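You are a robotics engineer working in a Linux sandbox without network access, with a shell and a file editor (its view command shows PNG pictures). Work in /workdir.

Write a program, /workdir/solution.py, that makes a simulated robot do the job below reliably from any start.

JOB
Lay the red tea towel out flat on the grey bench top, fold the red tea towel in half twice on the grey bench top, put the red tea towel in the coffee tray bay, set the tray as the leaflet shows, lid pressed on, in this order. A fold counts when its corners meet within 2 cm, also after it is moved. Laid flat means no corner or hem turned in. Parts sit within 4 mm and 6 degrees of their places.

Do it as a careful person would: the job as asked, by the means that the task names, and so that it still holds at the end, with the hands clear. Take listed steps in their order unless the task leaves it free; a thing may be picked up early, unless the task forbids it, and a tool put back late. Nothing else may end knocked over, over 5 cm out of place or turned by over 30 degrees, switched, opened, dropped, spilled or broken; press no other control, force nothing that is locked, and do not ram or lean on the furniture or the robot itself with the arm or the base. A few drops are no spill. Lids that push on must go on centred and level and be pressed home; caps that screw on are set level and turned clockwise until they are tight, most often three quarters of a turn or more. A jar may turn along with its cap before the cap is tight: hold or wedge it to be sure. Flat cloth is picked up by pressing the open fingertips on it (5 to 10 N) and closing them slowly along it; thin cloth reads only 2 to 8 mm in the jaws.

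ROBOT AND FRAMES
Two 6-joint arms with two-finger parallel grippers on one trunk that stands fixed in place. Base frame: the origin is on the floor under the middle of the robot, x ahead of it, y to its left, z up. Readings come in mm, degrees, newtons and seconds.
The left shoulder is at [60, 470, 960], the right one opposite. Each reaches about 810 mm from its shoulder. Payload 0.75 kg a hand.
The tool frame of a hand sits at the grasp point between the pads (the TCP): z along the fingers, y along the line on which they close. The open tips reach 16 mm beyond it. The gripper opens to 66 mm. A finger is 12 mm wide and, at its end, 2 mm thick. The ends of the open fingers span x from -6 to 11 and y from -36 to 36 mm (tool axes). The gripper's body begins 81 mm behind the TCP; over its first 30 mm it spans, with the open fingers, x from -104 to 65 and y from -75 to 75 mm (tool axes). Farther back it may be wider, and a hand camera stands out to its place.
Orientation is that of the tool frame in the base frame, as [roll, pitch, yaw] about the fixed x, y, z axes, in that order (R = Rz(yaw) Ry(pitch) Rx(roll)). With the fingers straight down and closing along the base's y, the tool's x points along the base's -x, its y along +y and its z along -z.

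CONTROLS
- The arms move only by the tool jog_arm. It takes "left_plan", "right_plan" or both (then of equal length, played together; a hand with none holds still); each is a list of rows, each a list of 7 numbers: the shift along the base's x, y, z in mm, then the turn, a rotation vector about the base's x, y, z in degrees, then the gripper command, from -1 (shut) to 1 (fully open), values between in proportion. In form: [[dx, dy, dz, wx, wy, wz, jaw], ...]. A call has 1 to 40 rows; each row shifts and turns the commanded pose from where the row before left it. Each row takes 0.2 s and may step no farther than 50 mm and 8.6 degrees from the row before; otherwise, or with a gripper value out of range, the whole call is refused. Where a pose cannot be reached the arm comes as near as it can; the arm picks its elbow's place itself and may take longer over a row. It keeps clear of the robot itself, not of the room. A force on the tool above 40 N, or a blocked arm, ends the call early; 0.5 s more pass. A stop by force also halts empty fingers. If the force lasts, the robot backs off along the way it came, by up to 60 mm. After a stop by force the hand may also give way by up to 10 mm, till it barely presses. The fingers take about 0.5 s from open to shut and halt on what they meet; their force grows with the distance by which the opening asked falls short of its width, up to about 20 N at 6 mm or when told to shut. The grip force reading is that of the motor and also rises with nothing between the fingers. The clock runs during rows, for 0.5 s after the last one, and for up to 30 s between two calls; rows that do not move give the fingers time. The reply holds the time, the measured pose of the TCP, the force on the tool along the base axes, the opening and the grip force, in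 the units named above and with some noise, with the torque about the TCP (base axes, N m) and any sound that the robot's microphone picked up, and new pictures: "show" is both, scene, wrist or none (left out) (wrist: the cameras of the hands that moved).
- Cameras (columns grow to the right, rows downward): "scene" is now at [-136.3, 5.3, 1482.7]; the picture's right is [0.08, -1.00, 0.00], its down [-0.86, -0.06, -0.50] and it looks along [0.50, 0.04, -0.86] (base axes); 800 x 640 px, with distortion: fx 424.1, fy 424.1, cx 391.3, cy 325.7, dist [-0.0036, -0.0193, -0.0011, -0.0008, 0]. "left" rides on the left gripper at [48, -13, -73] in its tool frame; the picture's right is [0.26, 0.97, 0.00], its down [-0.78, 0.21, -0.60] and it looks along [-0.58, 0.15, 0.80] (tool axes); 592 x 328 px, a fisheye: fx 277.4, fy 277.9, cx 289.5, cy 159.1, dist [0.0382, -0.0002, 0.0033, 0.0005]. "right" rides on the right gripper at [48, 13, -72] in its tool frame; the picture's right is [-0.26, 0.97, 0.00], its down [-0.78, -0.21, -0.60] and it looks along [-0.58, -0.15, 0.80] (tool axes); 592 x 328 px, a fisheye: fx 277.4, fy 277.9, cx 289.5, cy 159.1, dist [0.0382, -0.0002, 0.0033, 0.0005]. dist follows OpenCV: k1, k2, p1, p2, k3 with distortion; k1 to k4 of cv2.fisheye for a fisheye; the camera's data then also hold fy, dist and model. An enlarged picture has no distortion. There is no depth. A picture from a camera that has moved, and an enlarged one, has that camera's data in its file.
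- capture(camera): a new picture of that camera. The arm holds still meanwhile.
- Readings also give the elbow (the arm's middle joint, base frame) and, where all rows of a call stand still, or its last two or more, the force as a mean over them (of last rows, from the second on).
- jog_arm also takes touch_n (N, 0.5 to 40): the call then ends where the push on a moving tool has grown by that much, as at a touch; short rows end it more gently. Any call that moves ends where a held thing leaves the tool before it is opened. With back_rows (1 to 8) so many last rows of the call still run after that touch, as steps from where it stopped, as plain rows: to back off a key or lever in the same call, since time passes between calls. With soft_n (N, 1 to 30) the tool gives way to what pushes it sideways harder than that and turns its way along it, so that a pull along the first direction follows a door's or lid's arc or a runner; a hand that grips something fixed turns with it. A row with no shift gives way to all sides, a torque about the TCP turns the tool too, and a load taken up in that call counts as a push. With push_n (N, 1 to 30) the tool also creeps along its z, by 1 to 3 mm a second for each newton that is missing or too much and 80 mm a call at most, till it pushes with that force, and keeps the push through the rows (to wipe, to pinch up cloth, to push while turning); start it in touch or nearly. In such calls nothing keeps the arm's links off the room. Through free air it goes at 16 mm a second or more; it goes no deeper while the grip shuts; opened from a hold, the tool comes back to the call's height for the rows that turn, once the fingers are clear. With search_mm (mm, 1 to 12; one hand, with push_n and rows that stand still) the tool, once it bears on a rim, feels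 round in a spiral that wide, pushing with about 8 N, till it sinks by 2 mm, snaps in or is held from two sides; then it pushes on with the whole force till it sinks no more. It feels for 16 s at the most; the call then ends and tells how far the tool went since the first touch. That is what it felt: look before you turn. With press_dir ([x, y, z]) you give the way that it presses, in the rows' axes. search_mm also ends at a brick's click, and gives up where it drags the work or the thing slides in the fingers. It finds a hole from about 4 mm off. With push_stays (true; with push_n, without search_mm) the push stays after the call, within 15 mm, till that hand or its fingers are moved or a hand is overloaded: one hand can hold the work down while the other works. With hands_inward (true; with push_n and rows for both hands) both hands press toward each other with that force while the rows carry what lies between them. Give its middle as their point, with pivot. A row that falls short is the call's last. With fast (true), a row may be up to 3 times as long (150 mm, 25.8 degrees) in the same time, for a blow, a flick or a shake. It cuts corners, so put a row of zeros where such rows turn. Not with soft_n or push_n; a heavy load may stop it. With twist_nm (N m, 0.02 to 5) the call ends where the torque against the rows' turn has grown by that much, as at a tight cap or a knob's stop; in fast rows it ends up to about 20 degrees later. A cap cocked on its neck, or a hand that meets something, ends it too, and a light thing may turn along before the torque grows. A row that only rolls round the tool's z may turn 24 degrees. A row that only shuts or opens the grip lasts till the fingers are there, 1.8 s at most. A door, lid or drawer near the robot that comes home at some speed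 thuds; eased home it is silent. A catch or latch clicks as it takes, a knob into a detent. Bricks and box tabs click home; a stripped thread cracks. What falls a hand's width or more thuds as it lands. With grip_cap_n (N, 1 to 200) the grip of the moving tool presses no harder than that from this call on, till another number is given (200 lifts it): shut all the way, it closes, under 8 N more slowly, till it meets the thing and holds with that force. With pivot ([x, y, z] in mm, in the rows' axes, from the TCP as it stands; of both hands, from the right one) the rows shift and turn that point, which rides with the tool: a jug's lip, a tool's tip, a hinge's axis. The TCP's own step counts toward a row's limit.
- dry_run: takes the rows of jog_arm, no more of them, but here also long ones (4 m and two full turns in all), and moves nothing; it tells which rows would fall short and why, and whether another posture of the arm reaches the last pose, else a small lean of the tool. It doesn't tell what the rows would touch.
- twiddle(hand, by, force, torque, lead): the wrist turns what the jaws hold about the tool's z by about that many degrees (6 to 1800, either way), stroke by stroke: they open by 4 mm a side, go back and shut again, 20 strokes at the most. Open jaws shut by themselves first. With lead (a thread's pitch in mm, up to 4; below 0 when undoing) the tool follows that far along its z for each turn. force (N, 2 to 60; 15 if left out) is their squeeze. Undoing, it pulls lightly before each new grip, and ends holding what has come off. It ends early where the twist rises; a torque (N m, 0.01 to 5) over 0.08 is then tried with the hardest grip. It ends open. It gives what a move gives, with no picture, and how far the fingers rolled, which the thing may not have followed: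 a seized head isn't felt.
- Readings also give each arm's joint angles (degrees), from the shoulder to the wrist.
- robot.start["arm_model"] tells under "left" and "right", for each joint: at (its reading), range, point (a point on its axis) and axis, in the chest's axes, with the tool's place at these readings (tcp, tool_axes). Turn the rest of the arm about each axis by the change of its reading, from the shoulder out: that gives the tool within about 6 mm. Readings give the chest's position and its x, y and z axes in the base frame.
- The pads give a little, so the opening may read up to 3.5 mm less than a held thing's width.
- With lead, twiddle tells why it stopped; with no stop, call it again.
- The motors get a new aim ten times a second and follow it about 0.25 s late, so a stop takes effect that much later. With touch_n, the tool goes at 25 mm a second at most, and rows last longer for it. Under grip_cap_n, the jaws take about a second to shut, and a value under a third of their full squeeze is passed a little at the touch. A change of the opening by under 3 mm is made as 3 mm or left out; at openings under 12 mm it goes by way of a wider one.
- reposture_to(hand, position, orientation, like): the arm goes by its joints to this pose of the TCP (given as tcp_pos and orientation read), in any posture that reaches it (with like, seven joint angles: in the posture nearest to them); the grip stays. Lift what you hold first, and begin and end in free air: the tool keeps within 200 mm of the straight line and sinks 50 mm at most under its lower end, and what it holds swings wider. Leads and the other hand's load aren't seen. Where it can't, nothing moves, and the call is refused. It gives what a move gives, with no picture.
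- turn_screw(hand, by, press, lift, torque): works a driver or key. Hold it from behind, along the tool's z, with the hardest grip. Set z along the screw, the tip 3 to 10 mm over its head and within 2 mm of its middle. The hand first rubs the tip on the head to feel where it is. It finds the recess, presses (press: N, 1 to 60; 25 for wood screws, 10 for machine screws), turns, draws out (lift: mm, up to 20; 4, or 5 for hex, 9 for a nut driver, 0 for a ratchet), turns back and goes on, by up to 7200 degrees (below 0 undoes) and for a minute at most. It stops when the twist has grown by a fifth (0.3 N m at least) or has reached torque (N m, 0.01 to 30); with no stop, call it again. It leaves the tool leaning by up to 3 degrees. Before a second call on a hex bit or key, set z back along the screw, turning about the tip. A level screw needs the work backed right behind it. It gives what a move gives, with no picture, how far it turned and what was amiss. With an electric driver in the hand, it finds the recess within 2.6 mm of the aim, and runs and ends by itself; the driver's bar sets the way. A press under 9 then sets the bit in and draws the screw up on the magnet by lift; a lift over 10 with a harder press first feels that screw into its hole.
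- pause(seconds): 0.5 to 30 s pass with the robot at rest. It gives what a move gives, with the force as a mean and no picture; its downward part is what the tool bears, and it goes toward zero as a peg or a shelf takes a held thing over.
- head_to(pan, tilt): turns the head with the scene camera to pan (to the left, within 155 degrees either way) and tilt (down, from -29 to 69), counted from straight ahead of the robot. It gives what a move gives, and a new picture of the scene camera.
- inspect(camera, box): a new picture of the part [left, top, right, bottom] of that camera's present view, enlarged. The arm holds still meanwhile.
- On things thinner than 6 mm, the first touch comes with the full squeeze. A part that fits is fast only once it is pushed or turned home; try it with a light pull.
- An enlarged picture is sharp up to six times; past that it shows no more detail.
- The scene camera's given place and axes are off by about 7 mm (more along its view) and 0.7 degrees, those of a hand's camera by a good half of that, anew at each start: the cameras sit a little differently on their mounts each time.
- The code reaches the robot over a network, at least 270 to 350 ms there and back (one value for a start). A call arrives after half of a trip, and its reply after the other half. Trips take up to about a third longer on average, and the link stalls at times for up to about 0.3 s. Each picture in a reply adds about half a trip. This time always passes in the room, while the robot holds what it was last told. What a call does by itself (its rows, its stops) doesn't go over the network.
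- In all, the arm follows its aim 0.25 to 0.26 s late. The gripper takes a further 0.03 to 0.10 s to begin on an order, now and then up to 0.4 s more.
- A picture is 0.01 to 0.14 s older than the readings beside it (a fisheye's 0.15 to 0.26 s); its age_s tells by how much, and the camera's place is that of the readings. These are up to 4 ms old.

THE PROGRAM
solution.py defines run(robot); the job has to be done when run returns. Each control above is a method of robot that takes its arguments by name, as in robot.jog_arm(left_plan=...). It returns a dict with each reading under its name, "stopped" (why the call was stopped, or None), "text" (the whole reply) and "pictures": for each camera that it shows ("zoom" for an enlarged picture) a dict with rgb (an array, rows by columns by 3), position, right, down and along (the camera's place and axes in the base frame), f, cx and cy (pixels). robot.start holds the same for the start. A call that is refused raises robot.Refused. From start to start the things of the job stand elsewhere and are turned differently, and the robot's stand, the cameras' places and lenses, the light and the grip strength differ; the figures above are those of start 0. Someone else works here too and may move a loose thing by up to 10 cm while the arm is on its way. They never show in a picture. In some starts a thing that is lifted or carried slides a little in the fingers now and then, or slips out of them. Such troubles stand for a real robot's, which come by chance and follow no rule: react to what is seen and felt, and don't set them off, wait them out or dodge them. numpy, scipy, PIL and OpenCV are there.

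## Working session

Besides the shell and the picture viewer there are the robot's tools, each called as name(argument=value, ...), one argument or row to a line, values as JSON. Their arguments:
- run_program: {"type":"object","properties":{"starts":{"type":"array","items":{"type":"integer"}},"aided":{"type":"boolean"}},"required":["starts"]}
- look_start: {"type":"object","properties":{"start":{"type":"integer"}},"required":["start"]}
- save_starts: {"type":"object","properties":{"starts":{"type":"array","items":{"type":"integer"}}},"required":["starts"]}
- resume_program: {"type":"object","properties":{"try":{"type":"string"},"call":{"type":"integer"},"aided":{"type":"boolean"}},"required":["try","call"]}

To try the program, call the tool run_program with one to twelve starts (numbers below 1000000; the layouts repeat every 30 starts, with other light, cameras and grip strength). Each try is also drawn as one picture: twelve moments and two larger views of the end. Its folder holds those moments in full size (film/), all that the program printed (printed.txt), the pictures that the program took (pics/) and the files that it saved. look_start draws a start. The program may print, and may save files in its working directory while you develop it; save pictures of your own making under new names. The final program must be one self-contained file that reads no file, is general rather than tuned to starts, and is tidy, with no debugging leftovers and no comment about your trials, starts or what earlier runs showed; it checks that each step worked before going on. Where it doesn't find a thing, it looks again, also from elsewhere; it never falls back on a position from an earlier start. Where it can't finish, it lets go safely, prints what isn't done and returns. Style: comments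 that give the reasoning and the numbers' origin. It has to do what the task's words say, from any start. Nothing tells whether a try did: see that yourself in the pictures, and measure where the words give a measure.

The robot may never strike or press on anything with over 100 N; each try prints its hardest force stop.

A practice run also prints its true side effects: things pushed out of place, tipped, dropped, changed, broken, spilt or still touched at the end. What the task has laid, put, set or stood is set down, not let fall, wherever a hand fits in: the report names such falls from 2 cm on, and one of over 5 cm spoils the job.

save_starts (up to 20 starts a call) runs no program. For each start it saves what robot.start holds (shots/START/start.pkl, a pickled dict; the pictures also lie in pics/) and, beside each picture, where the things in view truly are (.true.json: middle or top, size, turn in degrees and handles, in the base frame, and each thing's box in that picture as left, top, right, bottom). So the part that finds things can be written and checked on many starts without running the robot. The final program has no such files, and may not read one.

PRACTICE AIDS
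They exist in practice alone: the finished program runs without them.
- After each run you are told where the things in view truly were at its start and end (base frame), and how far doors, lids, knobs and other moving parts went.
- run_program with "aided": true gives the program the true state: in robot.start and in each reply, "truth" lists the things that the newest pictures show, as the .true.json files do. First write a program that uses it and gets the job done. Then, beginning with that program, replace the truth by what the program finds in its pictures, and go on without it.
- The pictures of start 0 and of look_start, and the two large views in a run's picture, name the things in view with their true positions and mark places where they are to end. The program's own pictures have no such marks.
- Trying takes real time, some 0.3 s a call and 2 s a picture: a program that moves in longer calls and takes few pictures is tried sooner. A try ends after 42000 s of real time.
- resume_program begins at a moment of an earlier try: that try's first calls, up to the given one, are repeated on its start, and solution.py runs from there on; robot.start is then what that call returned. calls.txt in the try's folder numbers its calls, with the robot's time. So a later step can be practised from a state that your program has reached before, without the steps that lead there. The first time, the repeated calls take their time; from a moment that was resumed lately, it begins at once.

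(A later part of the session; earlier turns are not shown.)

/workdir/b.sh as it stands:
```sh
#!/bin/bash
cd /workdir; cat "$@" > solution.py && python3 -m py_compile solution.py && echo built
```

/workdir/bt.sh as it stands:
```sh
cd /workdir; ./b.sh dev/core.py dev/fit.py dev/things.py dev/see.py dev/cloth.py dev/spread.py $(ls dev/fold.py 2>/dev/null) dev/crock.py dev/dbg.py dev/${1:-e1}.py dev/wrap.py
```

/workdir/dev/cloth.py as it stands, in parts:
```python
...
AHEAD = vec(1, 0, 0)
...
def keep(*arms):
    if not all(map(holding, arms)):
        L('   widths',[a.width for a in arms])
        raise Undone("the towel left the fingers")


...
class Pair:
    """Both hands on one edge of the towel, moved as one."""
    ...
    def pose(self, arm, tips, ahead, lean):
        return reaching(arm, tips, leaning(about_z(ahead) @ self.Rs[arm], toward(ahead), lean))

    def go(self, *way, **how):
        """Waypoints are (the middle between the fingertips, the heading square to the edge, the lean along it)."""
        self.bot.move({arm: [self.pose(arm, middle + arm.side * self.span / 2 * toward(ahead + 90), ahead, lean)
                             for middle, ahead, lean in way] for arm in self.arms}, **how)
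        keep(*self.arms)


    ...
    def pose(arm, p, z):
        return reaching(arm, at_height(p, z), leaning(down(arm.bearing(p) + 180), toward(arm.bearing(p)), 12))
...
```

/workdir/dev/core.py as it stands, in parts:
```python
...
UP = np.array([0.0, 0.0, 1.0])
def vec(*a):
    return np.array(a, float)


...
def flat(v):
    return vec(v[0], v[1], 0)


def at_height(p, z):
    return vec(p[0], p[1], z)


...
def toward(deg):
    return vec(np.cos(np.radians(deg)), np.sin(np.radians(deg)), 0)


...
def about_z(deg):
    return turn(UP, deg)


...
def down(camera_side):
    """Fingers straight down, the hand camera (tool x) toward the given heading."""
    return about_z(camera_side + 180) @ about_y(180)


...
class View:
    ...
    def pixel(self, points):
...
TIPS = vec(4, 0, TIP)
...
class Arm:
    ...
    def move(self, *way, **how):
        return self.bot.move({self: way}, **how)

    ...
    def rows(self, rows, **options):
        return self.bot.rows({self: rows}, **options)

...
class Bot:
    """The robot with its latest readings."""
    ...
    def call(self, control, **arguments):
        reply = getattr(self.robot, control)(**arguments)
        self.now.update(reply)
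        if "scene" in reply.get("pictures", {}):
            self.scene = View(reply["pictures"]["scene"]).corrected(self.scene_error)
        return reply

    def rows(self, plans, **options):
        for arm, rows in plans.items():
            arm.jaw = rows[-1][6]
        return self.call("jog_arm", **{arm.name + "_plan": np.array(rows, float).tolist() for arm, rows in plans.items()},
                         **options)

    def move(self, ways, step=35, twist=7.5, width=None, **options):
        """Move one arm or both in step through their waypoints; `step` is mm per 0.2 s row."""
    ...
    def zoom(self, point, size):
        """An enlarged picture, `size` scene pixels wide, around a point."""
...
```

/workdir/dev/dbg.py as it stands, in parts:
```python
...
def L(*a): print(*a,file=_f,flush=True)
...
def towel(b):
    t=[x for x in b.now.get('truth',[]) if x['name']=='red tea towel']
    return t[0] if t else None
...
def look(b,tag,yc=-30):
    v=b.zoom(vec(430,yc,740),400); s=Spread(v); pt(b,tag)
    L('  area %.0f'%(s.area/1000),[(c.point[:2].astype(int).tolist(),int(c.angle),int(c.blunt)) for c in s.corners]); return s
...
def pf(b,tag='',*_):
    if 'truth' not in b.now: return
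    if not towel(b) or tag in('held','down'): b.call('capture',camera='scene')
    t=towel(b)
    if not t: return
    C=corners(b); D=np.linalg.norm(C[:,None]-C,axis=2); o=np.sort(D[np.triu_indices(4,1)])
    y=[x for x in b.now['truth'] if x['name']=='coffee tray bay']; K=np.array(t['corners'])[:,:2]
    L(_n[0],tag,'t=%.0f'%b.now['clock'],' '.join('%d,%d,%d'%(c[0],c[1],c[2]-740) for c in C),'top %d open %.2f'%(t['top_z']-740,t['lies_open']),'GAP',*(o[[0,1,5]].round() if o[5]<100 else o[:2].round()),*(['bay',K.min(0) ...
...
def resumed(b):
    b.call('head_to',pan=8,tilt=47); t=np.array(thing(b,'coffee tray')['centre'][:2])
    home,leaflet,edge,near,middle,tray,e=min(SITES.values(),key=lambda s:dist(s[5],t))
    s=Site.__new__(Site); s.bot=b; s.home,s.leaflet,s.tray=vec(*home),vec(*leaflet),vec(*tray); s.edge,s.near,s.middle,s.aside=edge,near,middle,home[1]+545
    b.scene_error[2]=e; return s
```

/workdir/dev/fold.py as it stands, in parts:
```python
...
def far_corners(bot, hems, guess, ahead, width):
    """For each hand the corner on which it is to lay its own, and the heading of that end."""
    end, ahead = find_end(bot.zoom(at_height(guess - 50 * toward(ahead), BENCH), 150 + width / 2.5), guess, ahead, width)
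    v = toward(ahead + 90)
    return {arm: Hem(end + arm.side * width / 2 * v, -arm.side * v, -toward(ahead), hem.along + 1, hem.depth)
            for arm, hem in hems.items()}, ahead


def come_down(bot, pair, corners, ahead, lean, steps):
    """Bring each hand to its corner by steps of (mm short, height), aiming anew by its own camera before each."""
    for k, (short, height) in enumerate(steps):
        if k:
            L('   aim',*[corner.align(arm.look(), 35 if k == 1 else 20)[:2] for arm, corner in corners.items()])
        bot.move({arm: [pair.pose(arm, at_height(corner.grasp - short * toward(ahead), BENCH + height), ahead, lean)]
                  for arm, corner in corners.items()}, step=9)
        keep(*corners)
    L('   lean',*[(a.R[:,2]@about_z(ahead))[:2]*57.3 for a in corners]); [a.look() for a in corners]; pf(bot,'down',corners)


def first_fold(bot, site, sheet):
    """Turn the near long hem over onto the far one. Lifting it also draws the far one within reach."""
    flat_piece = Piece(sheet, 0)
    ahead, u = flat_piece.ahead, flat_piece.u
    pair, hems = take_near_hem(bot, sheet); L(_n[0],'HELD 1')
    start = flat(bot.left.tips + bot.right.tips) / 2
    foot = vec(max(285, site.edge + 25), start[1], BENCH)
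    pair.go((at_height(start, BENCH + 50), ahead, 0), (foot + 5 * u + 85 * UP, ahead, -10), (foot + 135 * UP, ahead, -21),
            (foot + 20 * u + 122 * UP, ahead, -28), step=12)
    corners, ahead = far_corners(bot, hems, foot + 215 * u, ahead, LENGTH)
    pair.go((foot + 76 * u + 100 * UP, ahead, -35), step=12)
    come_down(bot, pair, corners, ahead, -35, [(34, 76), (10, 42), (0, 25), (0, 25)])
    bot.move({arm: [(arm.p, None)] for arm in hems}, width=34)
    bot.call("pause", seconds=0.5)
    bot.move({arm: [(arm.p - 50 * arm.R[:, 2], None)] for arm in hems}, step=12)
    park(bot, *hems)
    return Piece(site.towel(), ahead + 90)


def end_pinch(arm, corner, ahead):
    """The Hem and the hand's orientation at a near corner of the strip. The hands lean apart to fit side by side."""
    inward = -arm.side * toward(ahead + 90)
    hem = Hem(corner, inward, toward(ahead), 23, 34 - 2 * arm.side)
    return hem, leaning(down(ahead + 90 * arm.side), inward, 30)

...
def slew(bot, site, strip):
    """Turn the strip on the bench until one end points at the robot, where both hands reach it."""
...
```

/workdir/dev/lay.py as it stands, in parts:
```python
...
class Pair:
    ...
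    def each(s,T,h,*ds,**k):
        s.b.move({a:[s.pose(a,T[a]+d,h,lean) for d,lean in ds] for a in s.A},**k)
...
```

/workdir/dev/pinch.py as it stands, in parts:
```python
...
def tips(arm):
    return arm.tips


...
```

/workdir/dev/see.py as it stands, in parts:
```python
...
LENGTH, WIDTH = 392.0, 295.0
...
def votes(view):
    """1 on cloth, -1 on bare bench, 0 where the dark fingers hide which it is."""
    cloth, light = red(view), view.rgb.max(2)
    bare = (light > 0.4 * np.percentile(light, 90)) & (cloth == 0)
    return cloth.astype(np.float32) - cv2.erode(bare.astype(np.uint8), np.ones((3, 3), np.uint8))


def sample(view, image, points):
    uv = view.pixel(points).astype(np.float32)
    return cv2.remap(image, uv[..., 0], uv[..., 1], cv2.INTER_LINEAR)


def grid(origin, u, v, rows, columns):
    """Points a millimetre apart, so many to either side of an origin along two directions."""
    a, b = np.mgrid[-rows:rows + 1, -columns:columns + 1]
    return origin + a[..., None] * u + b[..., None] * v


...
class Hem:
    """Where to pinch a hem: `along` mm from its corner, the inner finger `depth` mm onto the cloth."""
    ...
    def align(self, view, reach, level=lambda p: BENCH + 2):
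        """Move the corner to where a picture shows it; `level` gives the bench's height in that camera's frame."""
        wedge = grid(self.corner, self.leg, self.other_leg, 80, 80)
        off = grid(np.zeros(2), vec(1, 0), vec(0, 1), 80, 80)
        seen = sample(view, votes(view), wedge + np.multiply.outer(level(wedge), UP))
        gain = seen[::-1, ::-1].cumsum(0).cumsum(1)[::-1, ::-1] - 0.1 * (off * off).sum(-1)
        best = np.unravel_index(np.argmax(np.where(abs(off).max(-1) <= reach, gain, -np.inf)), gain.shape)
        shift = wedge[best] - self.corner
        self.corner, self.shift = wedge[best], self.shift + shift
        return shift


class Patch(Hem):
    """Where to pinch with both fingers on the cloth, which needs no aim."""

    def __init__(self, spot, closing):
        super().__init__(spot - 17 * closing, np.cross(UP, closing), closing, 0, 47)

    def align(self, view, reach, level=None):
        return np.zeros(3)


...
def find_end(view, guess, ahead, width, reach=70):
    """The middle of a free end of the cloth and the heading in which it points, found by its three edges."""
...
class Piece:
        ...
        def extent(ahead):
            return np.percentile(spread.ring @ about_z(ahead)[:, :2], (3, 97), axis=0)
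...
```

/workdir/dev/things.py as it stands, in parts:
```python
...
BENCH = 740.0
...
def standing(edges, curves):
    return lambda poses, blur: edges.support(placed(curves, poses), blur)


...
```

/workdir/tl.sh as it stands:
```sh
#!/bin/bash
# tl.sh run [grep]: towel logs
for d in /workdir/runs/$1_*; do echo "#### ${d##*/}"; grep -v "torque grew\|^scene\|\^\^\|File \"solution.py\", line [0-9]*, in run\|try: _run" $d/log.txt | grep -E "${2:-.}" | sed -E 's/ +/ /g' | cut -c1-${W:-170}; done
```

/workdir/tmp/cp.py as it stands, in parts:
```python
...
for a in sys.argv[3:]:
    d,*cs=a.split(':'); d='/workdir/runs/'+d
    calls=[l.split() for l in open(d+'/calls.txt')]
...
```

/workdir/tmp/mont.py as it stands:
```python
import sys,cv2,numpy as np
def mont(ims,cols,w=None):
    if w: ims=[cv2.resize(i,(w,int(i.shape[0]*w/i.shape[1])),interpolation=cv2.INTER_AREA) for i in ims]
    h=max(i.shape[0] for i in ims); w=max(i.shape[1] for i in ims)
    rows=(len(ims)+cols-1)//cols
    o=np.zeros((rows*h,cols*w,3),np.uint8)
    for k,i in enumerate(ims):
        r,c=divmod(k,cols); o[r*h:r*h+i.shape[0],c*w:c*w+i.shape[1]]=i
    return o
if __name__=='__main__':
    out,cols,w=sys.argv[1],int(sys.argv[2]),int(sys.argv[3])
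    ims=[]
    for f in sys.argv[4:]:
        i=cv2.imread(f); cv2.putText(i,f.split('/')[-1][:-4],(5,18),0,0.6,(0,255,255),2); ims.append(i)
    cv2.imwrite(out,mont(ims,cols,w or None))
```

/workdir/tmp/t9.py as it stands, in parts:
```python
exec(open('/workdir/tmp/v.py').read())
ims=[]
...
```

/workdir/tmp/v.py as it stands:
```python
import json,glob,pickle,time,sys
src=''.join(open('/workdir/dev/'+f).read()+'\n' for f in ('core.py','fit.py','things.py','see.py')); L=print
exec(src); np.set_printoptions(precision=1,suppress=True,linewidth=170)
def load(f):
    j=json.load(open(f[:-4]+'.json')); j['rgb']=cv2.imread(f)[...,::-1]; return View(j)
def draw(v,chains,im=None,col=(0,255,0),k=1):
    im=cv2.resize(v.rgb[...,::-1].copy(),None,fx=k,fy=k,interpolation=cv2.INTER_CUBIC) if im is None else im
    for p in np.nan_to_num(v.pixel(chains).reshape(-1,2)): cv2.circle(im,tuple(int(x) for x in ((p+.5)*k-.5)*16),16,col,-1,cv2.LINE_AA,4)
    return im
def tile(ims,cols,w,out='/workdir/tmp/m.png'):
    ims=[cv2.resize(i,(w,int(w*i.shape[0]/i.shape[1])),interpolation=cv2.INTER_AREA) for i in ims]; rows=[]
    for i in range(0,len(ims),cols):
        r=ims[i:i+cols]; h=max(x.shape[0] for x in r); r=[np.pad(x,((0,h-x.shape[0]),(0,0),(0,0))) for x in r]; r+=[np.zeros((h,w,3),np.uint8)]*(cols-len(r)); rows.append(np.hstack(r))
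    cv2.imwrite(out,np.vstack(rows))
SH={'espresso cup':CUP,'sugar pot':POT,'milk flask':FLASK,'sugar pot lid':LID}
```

View /workdir/tmp/m.png

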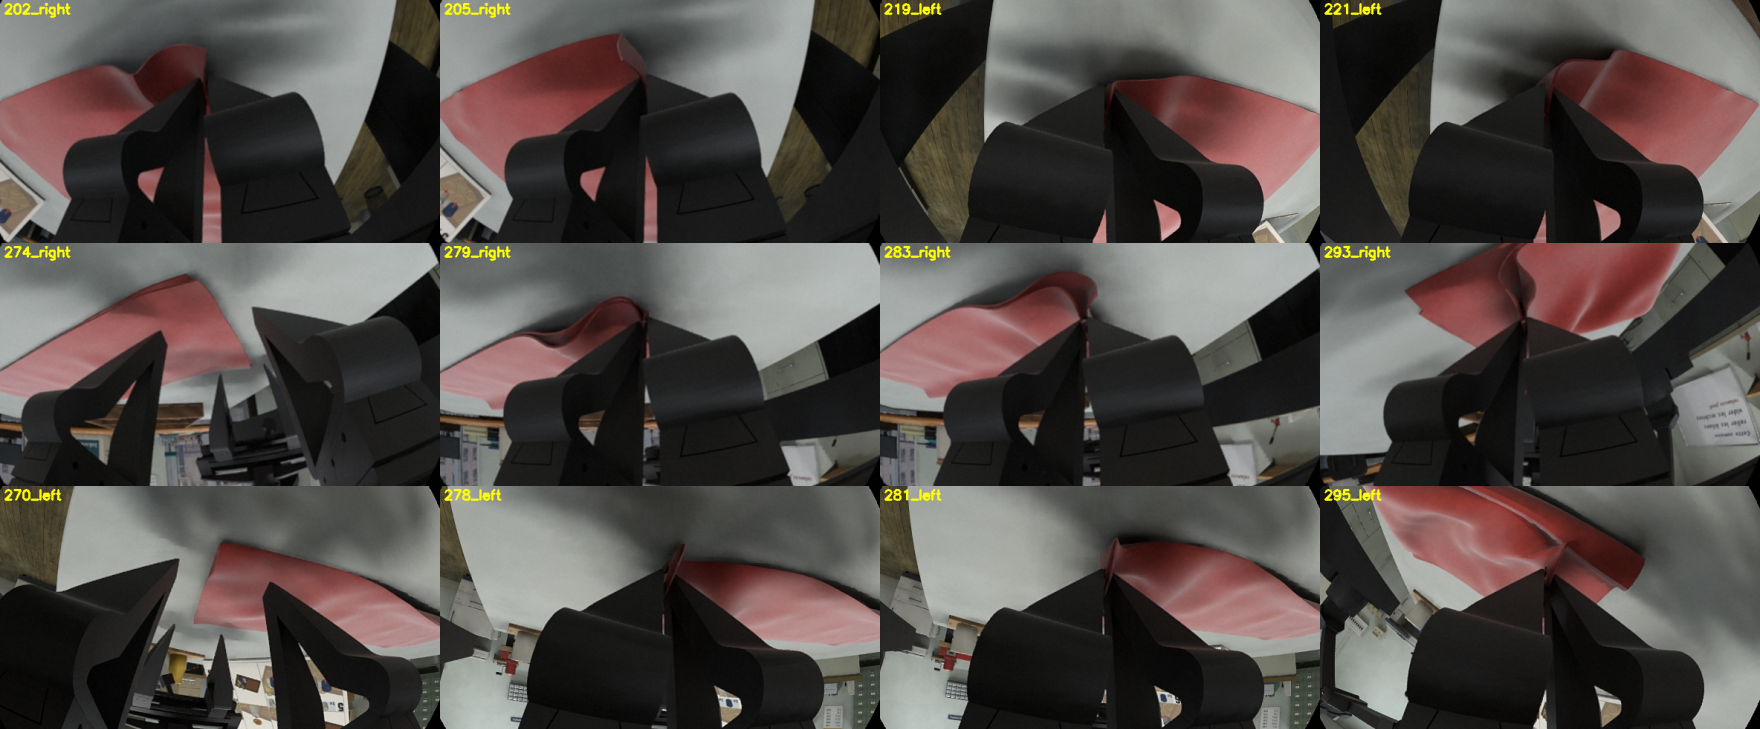

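```bash
cd /workdir; cat > tmp/crop.py <<'E'
# crop.py cols width half file:x,y,z ... -> tmp/m.png : crops round a world point (half = mm)
exec(open('/workdir/tmp/v.py').read())
ims=[]
for a in sys.argv[4:]:
    f,p=a.split(':'); v=load('/workdir/runs/'+f); p=vec(*map(float,p.split(','))); c=v.pixel(p); h=float(sys.argv[3])*v.f[0]/np.linalg.norm(p-v.position)
    k=int(sys.argv[2])/2/h; M=np.array([[k,0,(h-c[0])*k],[0,k,(.7*h-c[1])*k]])
    im=cv2.warpAffine(v.rgb[...,::-1].copy(),M,(int(sys.argv[2]),int(.7*int(sys.argv[2]))),flags=cv2.INTER_CUBIC); im=(255*(im/255.)**.7).astype(np.uint8); cv2.putText(im,f.split('/')[-1][:-4],(3,16),0,.55,(0,255,255),1); ims.append(im)
tile(ims,int(sys.argv[1]),int(sys.argv[2]))
E
P=088_start9/pics; python3 tmp/crop.py 3 560 130 $P/238_scene.png:410,170,750 $P/238_scene.png:430,-170,750 $P/244_zoom.png:410,150,750 $P/286_zoom.png:255,0,870 $P/297_scene.png:400,40,760 $P/303_zoom.png:400,40,750
```

```text
(no output)
```

View /workdir/tmp/m.png

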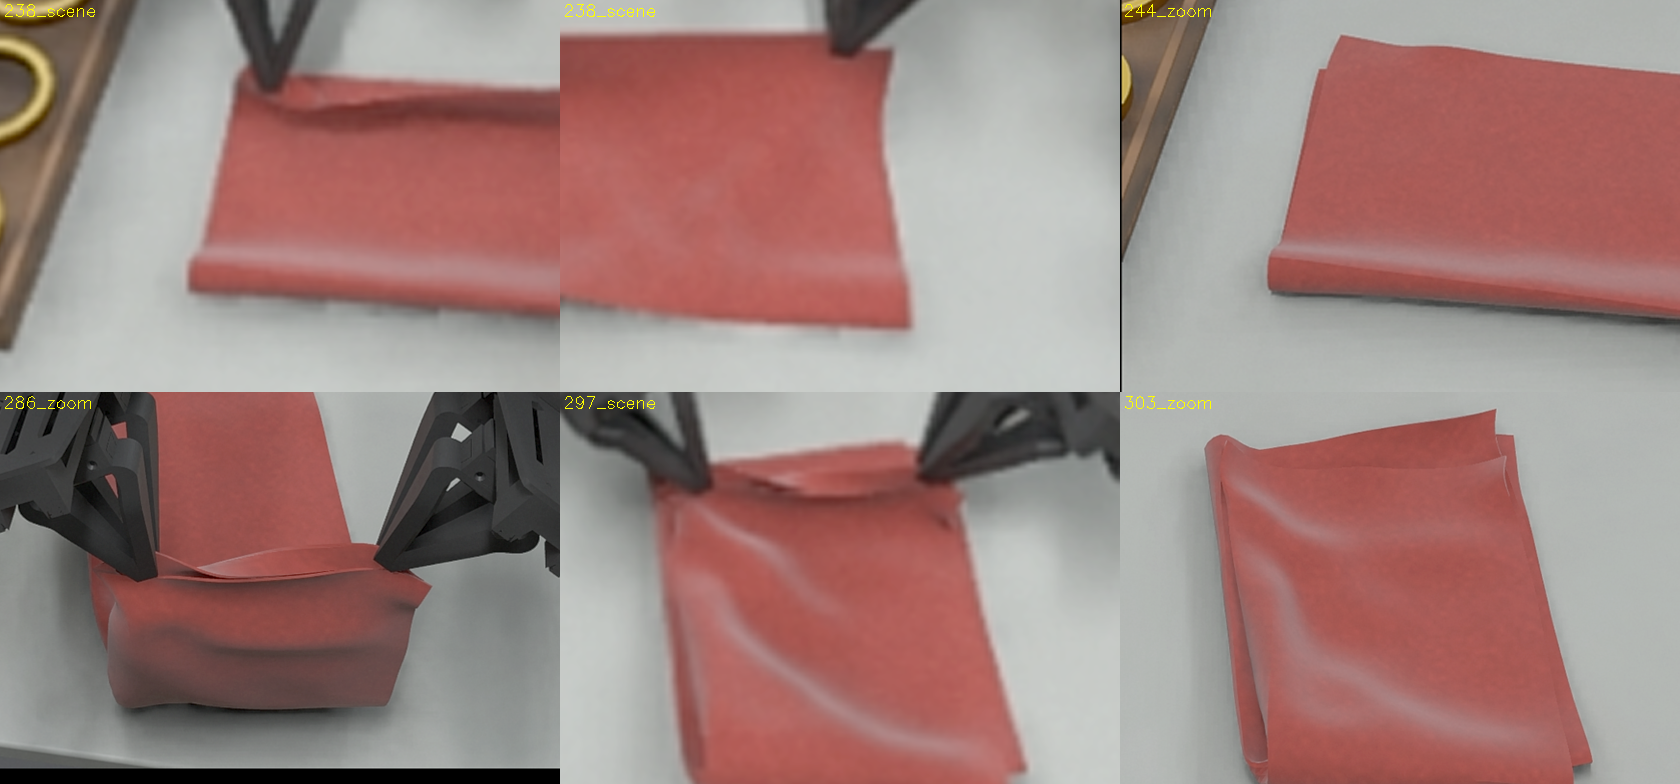

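```bash
cd /workdir; cat >> dev/dbg.py <<'E'
def crease(view,end,h,width,half):
    u=toward(h); M=sample(view,votes(view),grid(at_height(end-half*u,BENCH+2),u,toward(h+90),60,int(width/2))); n=M.shape[1]
    return np.array([half+60-int(np.argmin(M[:,k].sum(1).cumsum())) for k in (slice(n-45,n-15),slice(15,45))])
E
cat > dev/e3.py <<'E'
def run(robot):
    b=bot=Bot(robot); site=resumed(b); l,r=b.left,b.right
    for a in (l,r): a.jaw=-1
    hems={a:Hem(UP,AHEAD,AHEAD,22,24) for a in (l,r)}; pair=Pair(b,346,{a:down(90*a.side) for a in (l,r)}); ahead=5; u=toward(5)
    start = flat(bot.left.tips + bot.right.tips) / 2
    foot = vec(max(285, site.edge + 25), start[1], BENCH)
    pair.go((at_height(start, BENCH + 50), ahead, 0), (foot + 5 * u + 85 * UP, ahead, -10), (foot + 135 * UP, ahead, -21),
            (foot + 20 * u + 122 * UP, ahead, -28), step=12)
    for a in (l,r): b.zoom(a.tips,110)
    end,h=find_end(b.zoom(foot+150*u,300),foot+215*u,5,LENGTH)
    corners, ahead = far_corners(bot, hems, foot + 215 * u, ahead, LENGTH)
    pair.go((foot + 70 * u + 100 * UP, ahead, -35), step=12)
    for k,(short,height) in enumerate([(65,70),(48,42),(40,22),(32,22),(24,22),(16,22),(8,22),(0,22),(-8,22),(-16,22),(-24,22),(-8,22),(8,22)]):
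        if k in(1,2,3): [c.align(a.look(),35 if k==1 else 20) for a,c in corners.items()]
        bot.move({arm: [pair.pose(arm, at_height(corner.grasp - short * toward(ahead), BENCH + height), ahead, -35)] for arm, corner in corners.items()}, step=6)
        v=b.zoom(at_height(end-90*u,740),250); C=globals()['corners'](b)
        L(_n[0],short,height,'B',crease(v,end,h,LENGTH,148),'is',np.array([(c.grasp-a.tips)@u for a,c in corners.items()]),np.array([a.tips[2]-740 for a in corners]),C[:,0],C[:,2]-740)
    bot.move({arm: [(arm.p, None)] for arm in hems}, width=34)
    bot.call("pause", seconds=0.5); b.zoom(at_height(end-90*u,740),250); pf(b,'open')
    bot.move({arm: [(arm.p - 50 * arm.R[:, 2], None)] for arm in hems}, step=12); v=b.zoom(at_height(end-90*u,740),250); pf(b,'end'); L(crease(v,end,h,LENGTH,148))
E
./bt.sh e3
```

```text
built
```

resume_program(
  try="runs/088_start9",
  call=185,
  aided=true,
)

```text
start 9: the program ran to its end; ended at 387 s after 44 calls; force stops 0; side effects: none; picture: runs/089_start9/film.png
truly, at the start (base frame, mm): red tea towel middle [477.0, 296.0, 763.0], its own corners [[499.0, 344.0, 741.0], [571.0, 237.0, 761.0], [451.0, 289.0, 802.0], [436.0, 391.0, 741.0]], 27% lying open; grey bench top top [625.0, 10.0, 740.0], turned -90.0 degrees; coffee tray bay top [445.0, -17.0, 745.0], turned -90.0 degrees; espresso cup middle [315.0, -348.0, 777.0], turned -90.0 degrees; espresso cup middle [399.0, -348.0, 777.0], turned -90.0 degrees; espresso cup middle [323.0, -441.0, 777.0], turned -73.0 degrees; espresso cup middle [447.0, -428.0, 777.0], turned 95.0 degrees; sugar pot middle [483.0, -348.0, 779.0], turned -90.0 degrees; milk flask middle [546.0, -363.0, 786.0], turned 88.0 degrees; sugar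 pot lid middle [545.0, -440.0, 762.0], turned -10.0 degrees; coffee tray middle [445.0, -100.0, 755.0], turned -90.0 degrees; crockery board middle [435.0, -390.0, 744.0], turned -90.0 degrees
truly, at the end (base frame, mm): red tea towel middle [434.0, -1.0, 743.0], its own corners [[483.0, 201.0, 742.0], [523.0, -186.0, 741.0], [461.0, -198.0, 754.0], [431.0, 182.0, 772.0]], 47% lying open; grey bench top top [625.0, 10.0, 740.0], turned -90.0 degrees; coffee tray bay top [449.0, 530.0, 745.0], turned -91.0 degrees; espresso cup middle [315.0, -348.0, 777.0], turned -90.0 degrees; espresso cup middle [399.0, -348.0, 777.0], turned -90.0 degrees; espresso cup middle [323.0, -441.0, 777.0], turned -73.0 degrees; espresso cup middle [447.0, -428.0, 777.0], turned 95.0 degrees; sugar pot middle [483.0, -348.0, 779.0], turned -90.0 degrees; milk flask middle [546.0, -363.0, 786.0], turned 88.0 degrees; sugar pot lid middle [545.0, -440.0, 762.0], turned -10.0 degrees; crockery board middle [435.0, -390.0, 744.0], turned -90.0 degrees; leaflet middle [763.0, -198.0, 873.0], turned -91.0 degrees; coffee tray middle [447.0, 446.0, 755.0], turned -91.0 degrees
```

```bash
cd /workdir; ./tl.sh 089; ls runs/089_start9/pics/*zoom.png | sed 's/.*\///' | tr '\n' ' '
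```

```text
#### 089_start9
 end 0.72 [502.1 11.3] 5 guess off [2.9 1.3]
 end 0.72 [502.2 10.3] 5 guess off [3. 0.3]
9 65 70 B [165 169] is [66.6 65.5] [70.7 70.4] [483. 514. 436. 408.] [ 2. 1. 79. 86.]
13 48 42 B [147 169] is [48.5 48.8] [42.3 43. ] [483. 514. 452. 429.] [ 2. 1. 45. 57.]
17 40 22 B [147 169] is [40.9 40.5] [22.4 21.1] [483. 514. 459. 437.] [ 2. 1. 24. 38.]
21 32 22 B [147 169] is [31.3 33.6] [21.4 17.4] [483. 514. 467. 447.] [ 2. 1. 20. 37.]
23 24 22 B [147 167] is [23.5 24.1] [22.5 22.4] [483. 515. 472. 454.] [ 2. 1. 26. 38.]
25 16 22 B [147 150] is [19.1 13.1] [18. 26.6] [483. 517. 482. 458.] [ 2. 1. 30. 34.]
27 8 22 B [147 149] is [ 4.4 10.7] [25.4 17.1] [483. 518. 484. 472.] [ 2. 1. 21. 41.]
29 0 22 B [147 145] is [3. 0.9] [17.8 21.8] [483. 518. 494. 474.] [ 2. 1. 26. 34.]
31 -8 22 B [129 146] is [ -8.6 -10.6] [21.6 27.5] [483. 518. 505. 485.] [ 2. 1. 31. 39.]
33 -16 22 B [127 145] is [-17.4 -15.5] [27.2 20.9] [483. 518. 510. 493.] [ 2. 1. 25. 44.]
35 -24 22 B [127 134] is [-21.4 -21.8] [17.4 18.4] [483. 521. 516. 496.] [ 2. 1. 23. 35.]
37 -8 22 B [127 135] is [ -9.9 -11.9] [21.5 27.1] [483. 521. 507. 485.] [ 2. 1. 31. 38.]
39 8 22 B [127 136] is [5.5 9.7] [26.6 17.2] [483. 523. 472. 471.] [ 3. 1. 26. 43.]
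42 open t=384 483,201,2 523,-186,1 461,-198,14 452,168,43 top 43 open 0.47 GAP 61.0 64.0
44 end t=387 483,201,2 523,-186,1 461,-198,14 431,182,32 top 32 open 0.47 GAP 63.0 64.0
[127 136]
226_zoom.png 227_zoom.png 228_zoom.png 229_zoom.png 232_zoom.png 236_zoom.png 241_zoom.png 245_zoom.png 247_zoom.png 249_zoom.png 251_zoom.png 253_zoom.png 255_zoom.png 257_zoom.png 259_zoom.png 261_zoom.png 264_zoom.png 267_zoom.png 269_zoom.png 
```

```bash
cd /workdir; P=runs/089_start9/pics; python3 tmp/mont.py tmp/m.png 3 560 $P/226_zoom.png $P/227_zoom.png $P/232_zoom.png $P/241_zoom.png $P/249_zoom.png $P/253_zoom.png $P/259_zoom.png $P/264_zoom.png $P/269_zoom.png
```

```text
(no output)
```

View /workdir/tmp/m.png

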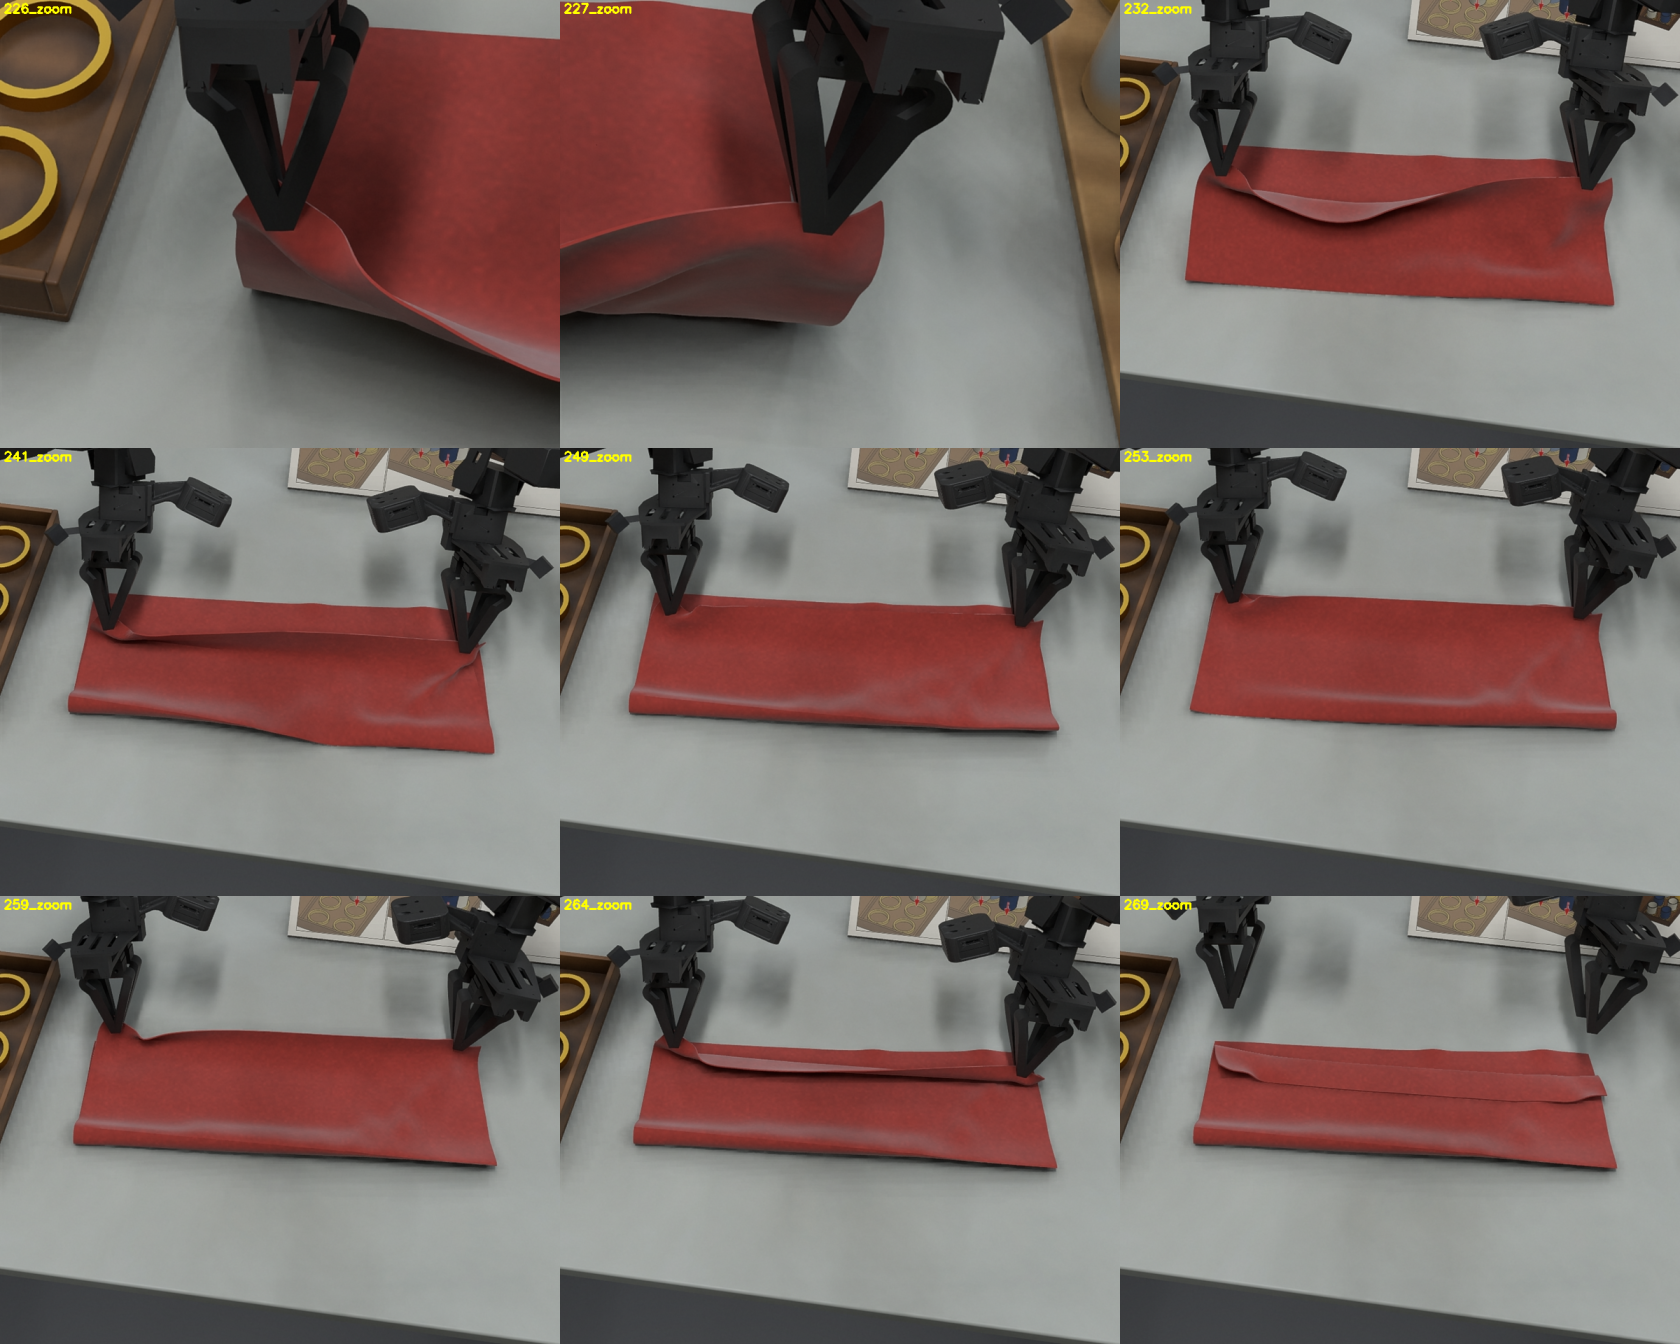

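```bash
cd /workdir
python3 - <<'E'
s=open('/workdir/dev/see.py').read()
s=s.replace('''class Patch(Hem):''','''class Patch(Hem):''').replace('''        return shift

''','''        return shift

    def to_crease(self, view):
        """How far inward from the corner the cloth ends, as it shows against the bench."""
        band = grid(self.corner + 40 * self.leg + 200 * self.inward + (BENCH + 2) * UP, self.inward, self.leg, 100, 15)
        return 100 + int(np.argmax(sample(view, votes(view), band).sum(1).cumsum()))

''',1)
open('/workdir/dev/see.py','w').write(s)
s=open('/workdir/dev/fold.py').read()
a=s.index('def come_down'); b=s.index('def first_fold')
s=s[:a]+'''def come_down(bot, pair, corners, ahead, lean, steps):
    """Bring each hand toward its corner by steps of (mm short, height), aiming anew by its own camera after each."""
    Rs = {arm: pair.pose(arm, at_height(corner.grasp + 10 * toward(ahead), BENCH + 22), ahead, lean)[1] for arm, corner in corners.items()}
    for k, (short, height) in enumerate(steps):
        bot.move({arm: [(at_height(corner.grasp - short * toward(ahead), BENCH + height) - Rs[arm] @ TIPS, Rs[arm])]
                  for arm, corner in corners.items()}, step=9)
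        keep(*corners)
        L('   aim',*[corner.align(arm.look(), 20 if k else 35)[:2] for arm, corner in corners.items()])
    L('   lean',*[(a.R[:,2]@about_z(ahead))[:2]*57.3 for a in corners])


def draw_flat(bot, corners, mapped, ahead, half, go=lambda foot,top,short,half: foot > half + 10 or top > foot + 27):
    """Draw each end forward until its crease lies flat at half the towel's extent.

    How much cloth a pinch has taken is not known to 2 cm, but the crease shows it. It moves on in jumps: a roll stands
    up and then falls flat. The head sees the roll's foot, and the hand, looking from ahead and low, its top."""
    u, moving = toward(ahead), list(corners)
    for _ in range(14):
        view = bot.zoom(at_height(sum(corner.corner for corner in mapped.values()) / 2 - half * u, BENCH), 270); o=''
        for arm in list(moving):
            corner, near = corners[arm], arm.look()
            short = (corner.grasp - arm.tips) @ u
            if short > 8:
                mapped[arm].corner = mapped[arm].corner + corner.align(near, 10)
            foot, top = mapped[arm].to_crease(view), corner.to_crease(near); o+=' | %s s%.0f z%.0f B%d %+d'%(arm.name[0],short,arm.tips[2]-740,foot,top-foot)
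            if not go(foot,top,short,half) or short < -30:
                moving.remove(arm)
        L(_n[0],o,*(['  T',(globals()['corners'](bot)@u).round(),globals()['corners'](bot)[:,2]-740] if 'truth' in bot.now else []))
        if not moving:
            return
        bot.rows({arm: [[*(2 * u + np.clip((corners[arm].grasp - arm.tips) @ corners[arm].leg / 6, -1, 1) * corners[arm].leg), 0, 0, 0, arm.jaw]] * 3 for arm in moving})
        keep(*corners)


'''+s[b:]
s=s.replace('''    pair.go((foot + 76 * u + 100 * UP, ahead, -35), step=12)
    come_down(bot, pair, corners, ahead, -35, [(34, 76), (10, 42), (0, 25), (0, 25)])
''','''    mapped = copy.deepcopy(list(corners.values()))
    pair.go((foot + 65 * u + 100 * UP, ahead, -35), step=12)
    come_down(bot, pair, corners, ahead, -35, [(70, 65), (48, 35), (36, 22)])
    draw_flat(bot, corners, dict(zip(corners, mapped)), ahead, WIDTH / 2); pf(bot,'down')
''')
open('/workdir/dev/fold.py','w').write(s)
E
cat > dev/e2.py <<'E'
def run(robot):
    b=Bot(robot); site=resumed(b)
    strip=first_fold(b,site,site.towel()); pf(b,'FOLD1')
    strip=slew(b,site,strip); pf(b,'SLEWED')
E
./bt.sh e2
```

```text
built
```

resume_program(
  try="runs/087_start9",
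  call=142,
  aided=true,
)

```text
start 9: the program ran to its end; ended at 389 s after 76 calls; force stops 0; side effects: none; picture: runs/090_start9/film.png
truly, at the start (base frame, mm): red tea towel middle [477.0, 296.0, 763.0], its own corners [[499.0, 344.0, 741.0], [571.0, 237.0, 761.0], [451.0, 289.0, 802.0], [436.0, 391.0, 741.0]], 27% lying open; grey bench top top [625.0, 10.0, 740.0], turned -90.0 degrees; coffee tray bay top [445.0, -17.0, 745.0], turned -90.0 degrees; espresso cup middle [315.0, -348.0, 777.0], turned -90.0 degrees; espresso cup middle [399.0, -348.0, 777.0], turned -90.0 degrees; espresso cup middle [323.0, -441.0, 777.0], turned -73.0 degrees; espresso cup middle [447.0, -428.0, 777.0], turned 95.0 degrees; sugar pot middle [483.0, -348.0, 779.0], turned -90.0 degrees; milk flask middle [546.0, -363.0, 786.0], turned 88.0 degrees; sugar pot lid middle [545.0, -440.0, 762.0], turned -10.0 degrees; coffee tray middle [445.0, -100.0, 755.0], turned -90.0 degrees; crockery board middle [435.0, -390.0, 744.0], turned -90.0 degrees
truly, at the end (base frame, mm): red tea towel middle [497.0, 101.0, 742.0], its own corners [[708.0, 139.0, 742.0], [372.0, -69.0, 741.0], [351.0, -41.0, 748.0], [694.0, 147.0, 743.0]], 54% lying open; grey bench top top [625.0, 10.0, 740.0], turned -90.0 degrees; coffee tray bay top [449.0, 530.0, 745.0], turned -91.0 degrees; espresso cup middle [315.0, -348.0, 777.0], turned -90.0 degrees; espresso cup middle [399.0, -348.0, 777.0], turned -90.0 degrees; espresso cup middle [323.0, -441.0, 777.0], turned -73.0 degrees; espresso cup middle [447.0, -428.0, 777.0], turned 95.0 degrees; sugar pot middle [483.0, -348.0, 779.0], turned -90.0 degrees; milk flask middle [546.0, -363.0, 786.0], turned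 88.0 degrees; sugar pot lid middle [545.0, -440.0, 762.0], turned -10.0 degrees; coffee tray middle [447.0, 446.0, 755.0], turned -91.0 degrees; crockery board middle [435.0, -390.0, 744.0], turned -90.0 degrees
```

resume_program(
  try="runs/087_start0",
  call=136,
  aided=true,
)

```text
start 0: the program ran to its end; ended at 446 s after 130 calls; force stops 0; side effects: none; picture: runs/091_start0/film.png
truly, at the start (base frame, mm): red tea towel middle [454.0, 464.0, 760.0], its own corners [[468.0, 531.0, 741.0], [540.0, 422.0, 748.0], [477.0, 410.0, 784.0], [369.0, 550.0, 741.0]], 27% lying open; grey bench top top [625.0, 160.0, 740.0], turned -90.0 degrees; coffee tray bay top [445.0, 133.0, 745.0], turned -90.0 degrees; espresso cup middle [314.0, -205.0, 777.0], turned -88.0 degrees; espresso cup middle [398.0, -202.0, 777.0], turned -88.0 degrees; espresso cup middle [584.0, -310.0, 777.0], turned 0.0 degrees; espresso cup middle [396.0, -332.0, 775.0], turned -52.0 degrees; sugar pot middle [482.0, -199.0, 779.0], turned -88.0 degrees; milk flask middle [617.0, -209.0, 782.0], turned -23.0 degrees; sugar pot lid middle [485.0, -283.0, 762.0], turned -88.0 degrees; coffee tray middle [445.0, 50.0, 755.0], turned -90.0 degrees
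truly, at the end (base frame, mm): red tea towel middle [496.0, 160.0, 743.0], its own corners [[691.0, 245.0, 741.0], [414.0, -32.0, 749.0], [406.0, -21.0, 744.0], [675.0, 255.0, 743.0]], 53% lying open; grey bench top top [625.0, 160.0, 740.0], turned -90.0 degrees; coffee tray bay top [439.0, 674.0, 745.0], turned -97.0 degrees; espresso cup middle [314.0, -205.0, 777.0], turned -88.0 degrees; espresso cup middle [398.0, -202.0, 777.0], turned -88.0 degrees; espresso cup middle [584.0, -310.0, 777.0], turned 0.0 degrees; espresso cup middle [396.0, -332.0, 775.0], turned -52.0 degrees; sugar pot middle [482.0, -199.0, 779.0], turned -88.0 degrees; milk flask middle [617.0, -209.0, 782.0], turned -23.0 degrees; sugar pot lid middle [485.0, -283.0, 762.0], turned -88.0 degrees; coffee tray middle [429.0, 591.0, 755.0], turned -97.0 degrees
```

```bash
cd /workdir; ./tl.sh 090; ./tl.sh 091
```

```text
#### 090_start9
 piece [444. 2.8] 5 298 x 397 fill 0.972
 l shift [-0.2 2. ] [-0.2 2. ] level 2.1 z 740 off [ 0.2 -0.2 -0.4]
 r shift [ 0.8 -13. ] [-1.4 2.9] level 2.0 z 739 off [ 0.2 0.6 -0.9]
26 pinched [6.4, 2.1] [(1.8, 28.0), (2.1, 3.3)]
28 HELD 1
 end 0.74 [502.2 -6.1] 3 guess off [ 3. -18.9]
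 aim [-4.3 5.8] [-2.6 -7.1]
 aim [ 0.1 -2. ] [ 2. -0.9]
 aim [-4.9 -1.3] [ 3. -0.8]
 lean [-24.7 -6.6] [-21.2 6.9]
43 | l s31 z22 B174 +4 | r s40 z21 B160 +2 T [487. 504. 447. 439.] [ 2. 1. 32. 23.]
47 | l s24 z22 B168 +22 | r s34 z22 B160 +2 T [487. 509. 452. 445.] [ 2. 1. 33. 22.]
51 | l s19 z21 B156 +39 | r s32 z21 B160 +2 T [487. 514. 459. 451.] [ 2. 1. 32. 22.]
55 | l s13 z21 B154 +35 | r s32 z21 B160 +2 T [487. 518. 464. 457.] [ 2. 1. 32. 22.]
59 | l s7 z21 B154 +25 | r s29 z21 B153 +19 T [487. 522. 470. 463.] [ 2. 1. 32. 22.]
60 down t=341 478,187,2 533,-201,1 481,-203,32 455,178,22 top 36 open 0.54 GAP 32.0 61.0
 piece [435. -12.5] 97 398 x 154 fill 0.961
66 FOLD1 t=353 478,188,2 532,-200,1 501,-204,11 465,178,3 top 19 open 0.54 GAP 16.0 33.0
 place [340. 0. 30.] 35
 piece [503.3 103.2] 30 402 x 163 fill 0.934
76 SLEWED t=388 708,139,2 372,-69,1 351,-41,8 694,147,3 top 19 open 0.54 GAP 16.0 36.0
#### 091_start0
 piece [434. 81.9] 3 296 x 400 fill 0.969
 l shift [ 5.1 -3.9] [-0.1 3. ] level 1.6 z 743 off [-0.8 -0.7 0.5]
 r shift [0.8 4. ] [ 3.1 -2.9] level 1.6 z 741 off [ 0.3 -1.4 -0.9]
 STOP 29 stopped in row 5 (right hand): the held thing left the tool; the commanded pose is now the measured 
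29 pinched [2.6, 2.2] [(1.9, 1.7), (0.0, 15.9)]
 r shift [-3.3 6.9] [-3.9 -3.1] level 1.5 z 741 off [0.2 1.8 1.4]
46 pinched [2.9] [(2.1, 4.0)]
47 HELD 1
 end 0.73 [499.2 80.1] 2 guess off [ -0.5 -14. ]
 aim [ 9.2 -5.7] [6.9 2.2]
 aim [ 0. -1.] [ 0. -1.]
 aim [0. 0.] [-1. -0.]
 lean [-32.9 -0.1] [-14.3 15.4]
62 | l s36 z22 B165 +11 | r s34 z22 B164 +8 T [512. 504. 450. 457.] [ 1. 9. 29. 25.]
66 | l s30 z21 B164 +10 | r s27 z21 B164 +4 T [512. 504. 457. 463.] [ 1. 9. 29. 25.]
70 | l s24 z21 B160 +10 | r s22 z21 B162 +5 T [513. 507. 463. 469.] [ 1. 9. 28. 24.]
74 | l s17 z21 B161 +9 | r s18 z21 B162 +5 T [520. 513. 470. 476.] [ 1. 9. 28. 25.]
78 | l s18 z22 B160 +10 | r s20 z21 B162 +6 T [525. 518. 474. 481.] [ 1. 9. 28. 25.]
82 | l s18 z21 B160 +10 | r s18 z21 B161 +6 T [530. 524. 480. 487.] [ 1. 9. 28. 24.]
86 | l s16 z21 B160 +10 | r s18 z21 B162 +5 T [536. 530. 486. 492.] [ 1. 9. 28. 24.]
90 | l s14 z30 B152 +38 | r s18 z21 B160 +6 T [543. 535. 492. 501.] [ 1. 9. 28. 33.]
 91 left hand out of reach, approached as far as the arm can: row 1 (row 1: joint 2 at its end (1 is at the shoulder); short by 4.0 mm and 0.0 d
94 | l s20 z30 B151 +40 | r s21 z21 B160 +6 T [543. 536. 494. 501.] [ 1. 9. 28. 34.]
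 95 left hand out of reach, approached as far as the arm can: row 3 (row 3: joint 2 at its end (1 is at the shoulder); short by 4.0 mm and 0.0 d
98 | l s17 z33 B145 +44 | r s15 z21 B147 +34 T [543. 540. 501. 504.] [ 1. 9. 28. 37.]
 99 left hand out of reach, approached as far as the arm can: row 3 (row 3: joint 2 at its end (1 is at the shoulder); short by 5.0 mm and 0.0 d
102 | l s16 z33 B144 +42 | r s12 z20 B144 +36 T [543. 541. 507. 505.] [ 1. 9. 27. 37.]
106 | l s15 z33 B144 +39 | r s5 z31 B143 +17 T [543. 541. 513. 506.] [ 1. 9. 38. 36.]
 107 left hand out of reach, approached as far as the arm can: row 1 (row 1: joint 2 at its end (1 is at the shoulder); short by 4.0 mm and 0.0 d
109 | l s15 z33 B144 +39 T [542. 541. 513. 506.] [ 1. 9. 39. 36.]
 110 left hand out of reach, approached as far as the arm can: row 2 (row 2: joint 2 at its end (1 is at the shoulder); short by 3.0 mm and 0.0 d
112 | l s15 z33 B143 +38 T [542. 541. 514. 506.] [ 1. 9. 39. 36.]
 113 left hand out of reach, approached as far as the arm can: row 2 (row 2: joint 2 at its end (1 is at the shoulder); short by 4.0 mm and 0.0 d
114 down t=402 533,263,1 546,-122,9 519,-125,39 500,248,36 top 45 open 0.52 GAP 40.0 50.0
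 piece [460.6 68.4] 93 398 x 149 fill 0.966
120 FOLD1 t=412 533,263,1 546,-122,9 534,-117,3 515,258,3 top 23 open 0.52 GAP 14.0 19.0
 place [360. 30. 45.] 30
 piece [496. 160.3] 46 408 x 148 fill 0.968
130 SLEWED t=445 691,245,1 414,-32,9 406,-21,4 675,255,3 top 19 open 0.53 GAP 14.0 19.0
```

```bash
cd /workdir; cat > dev/e3.py <<'E'
def run(robot):
    b=bot=Bot(robot); site=resumed(b); l,r=b.left,b.right
    for a in (l,r): a.jaw=-1
    hems={a:Hem(UP,AHEAD,AHEAD,22,24) for a in (l,r)}; pair=Pair(b,346,{a:down(90*a.side) for a in (l,r)}); ahead=4; u=toward(4)
    start = flat(bot.left.tips + bot.right.tips) / 2
    foot = vec(max(285, site.edge + 25), start[1], BENCH)
    pair.go((at_height(start, BENCH + 50), ahead, 0), (foot + 5 * u + 85 * UP, ahead, -10), (foot + 135 * UP, ahead, -21),
            (foot + 20 * u + 122 * UP, ahead, -28), step=12)
    corners, ahead = far_corners(bot, hems, foot + 215 * u, ahead, LENGTH); mapped = copy.deepcopy(list(corners.values()))
    pair.go((foot + 65 * u + 100 * UP, ahead, -35), step=12)
    come_down(bot, pair, corners, ahead, -35, [(85, 75), (70, 60)])
    draw_flat(bot, corners, dict(zip(corners, mapped)), ahead, WIDTH / 2,lambda foot,top,short,half: short>8)
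E
./bt.sh e3
```

```text
built
```

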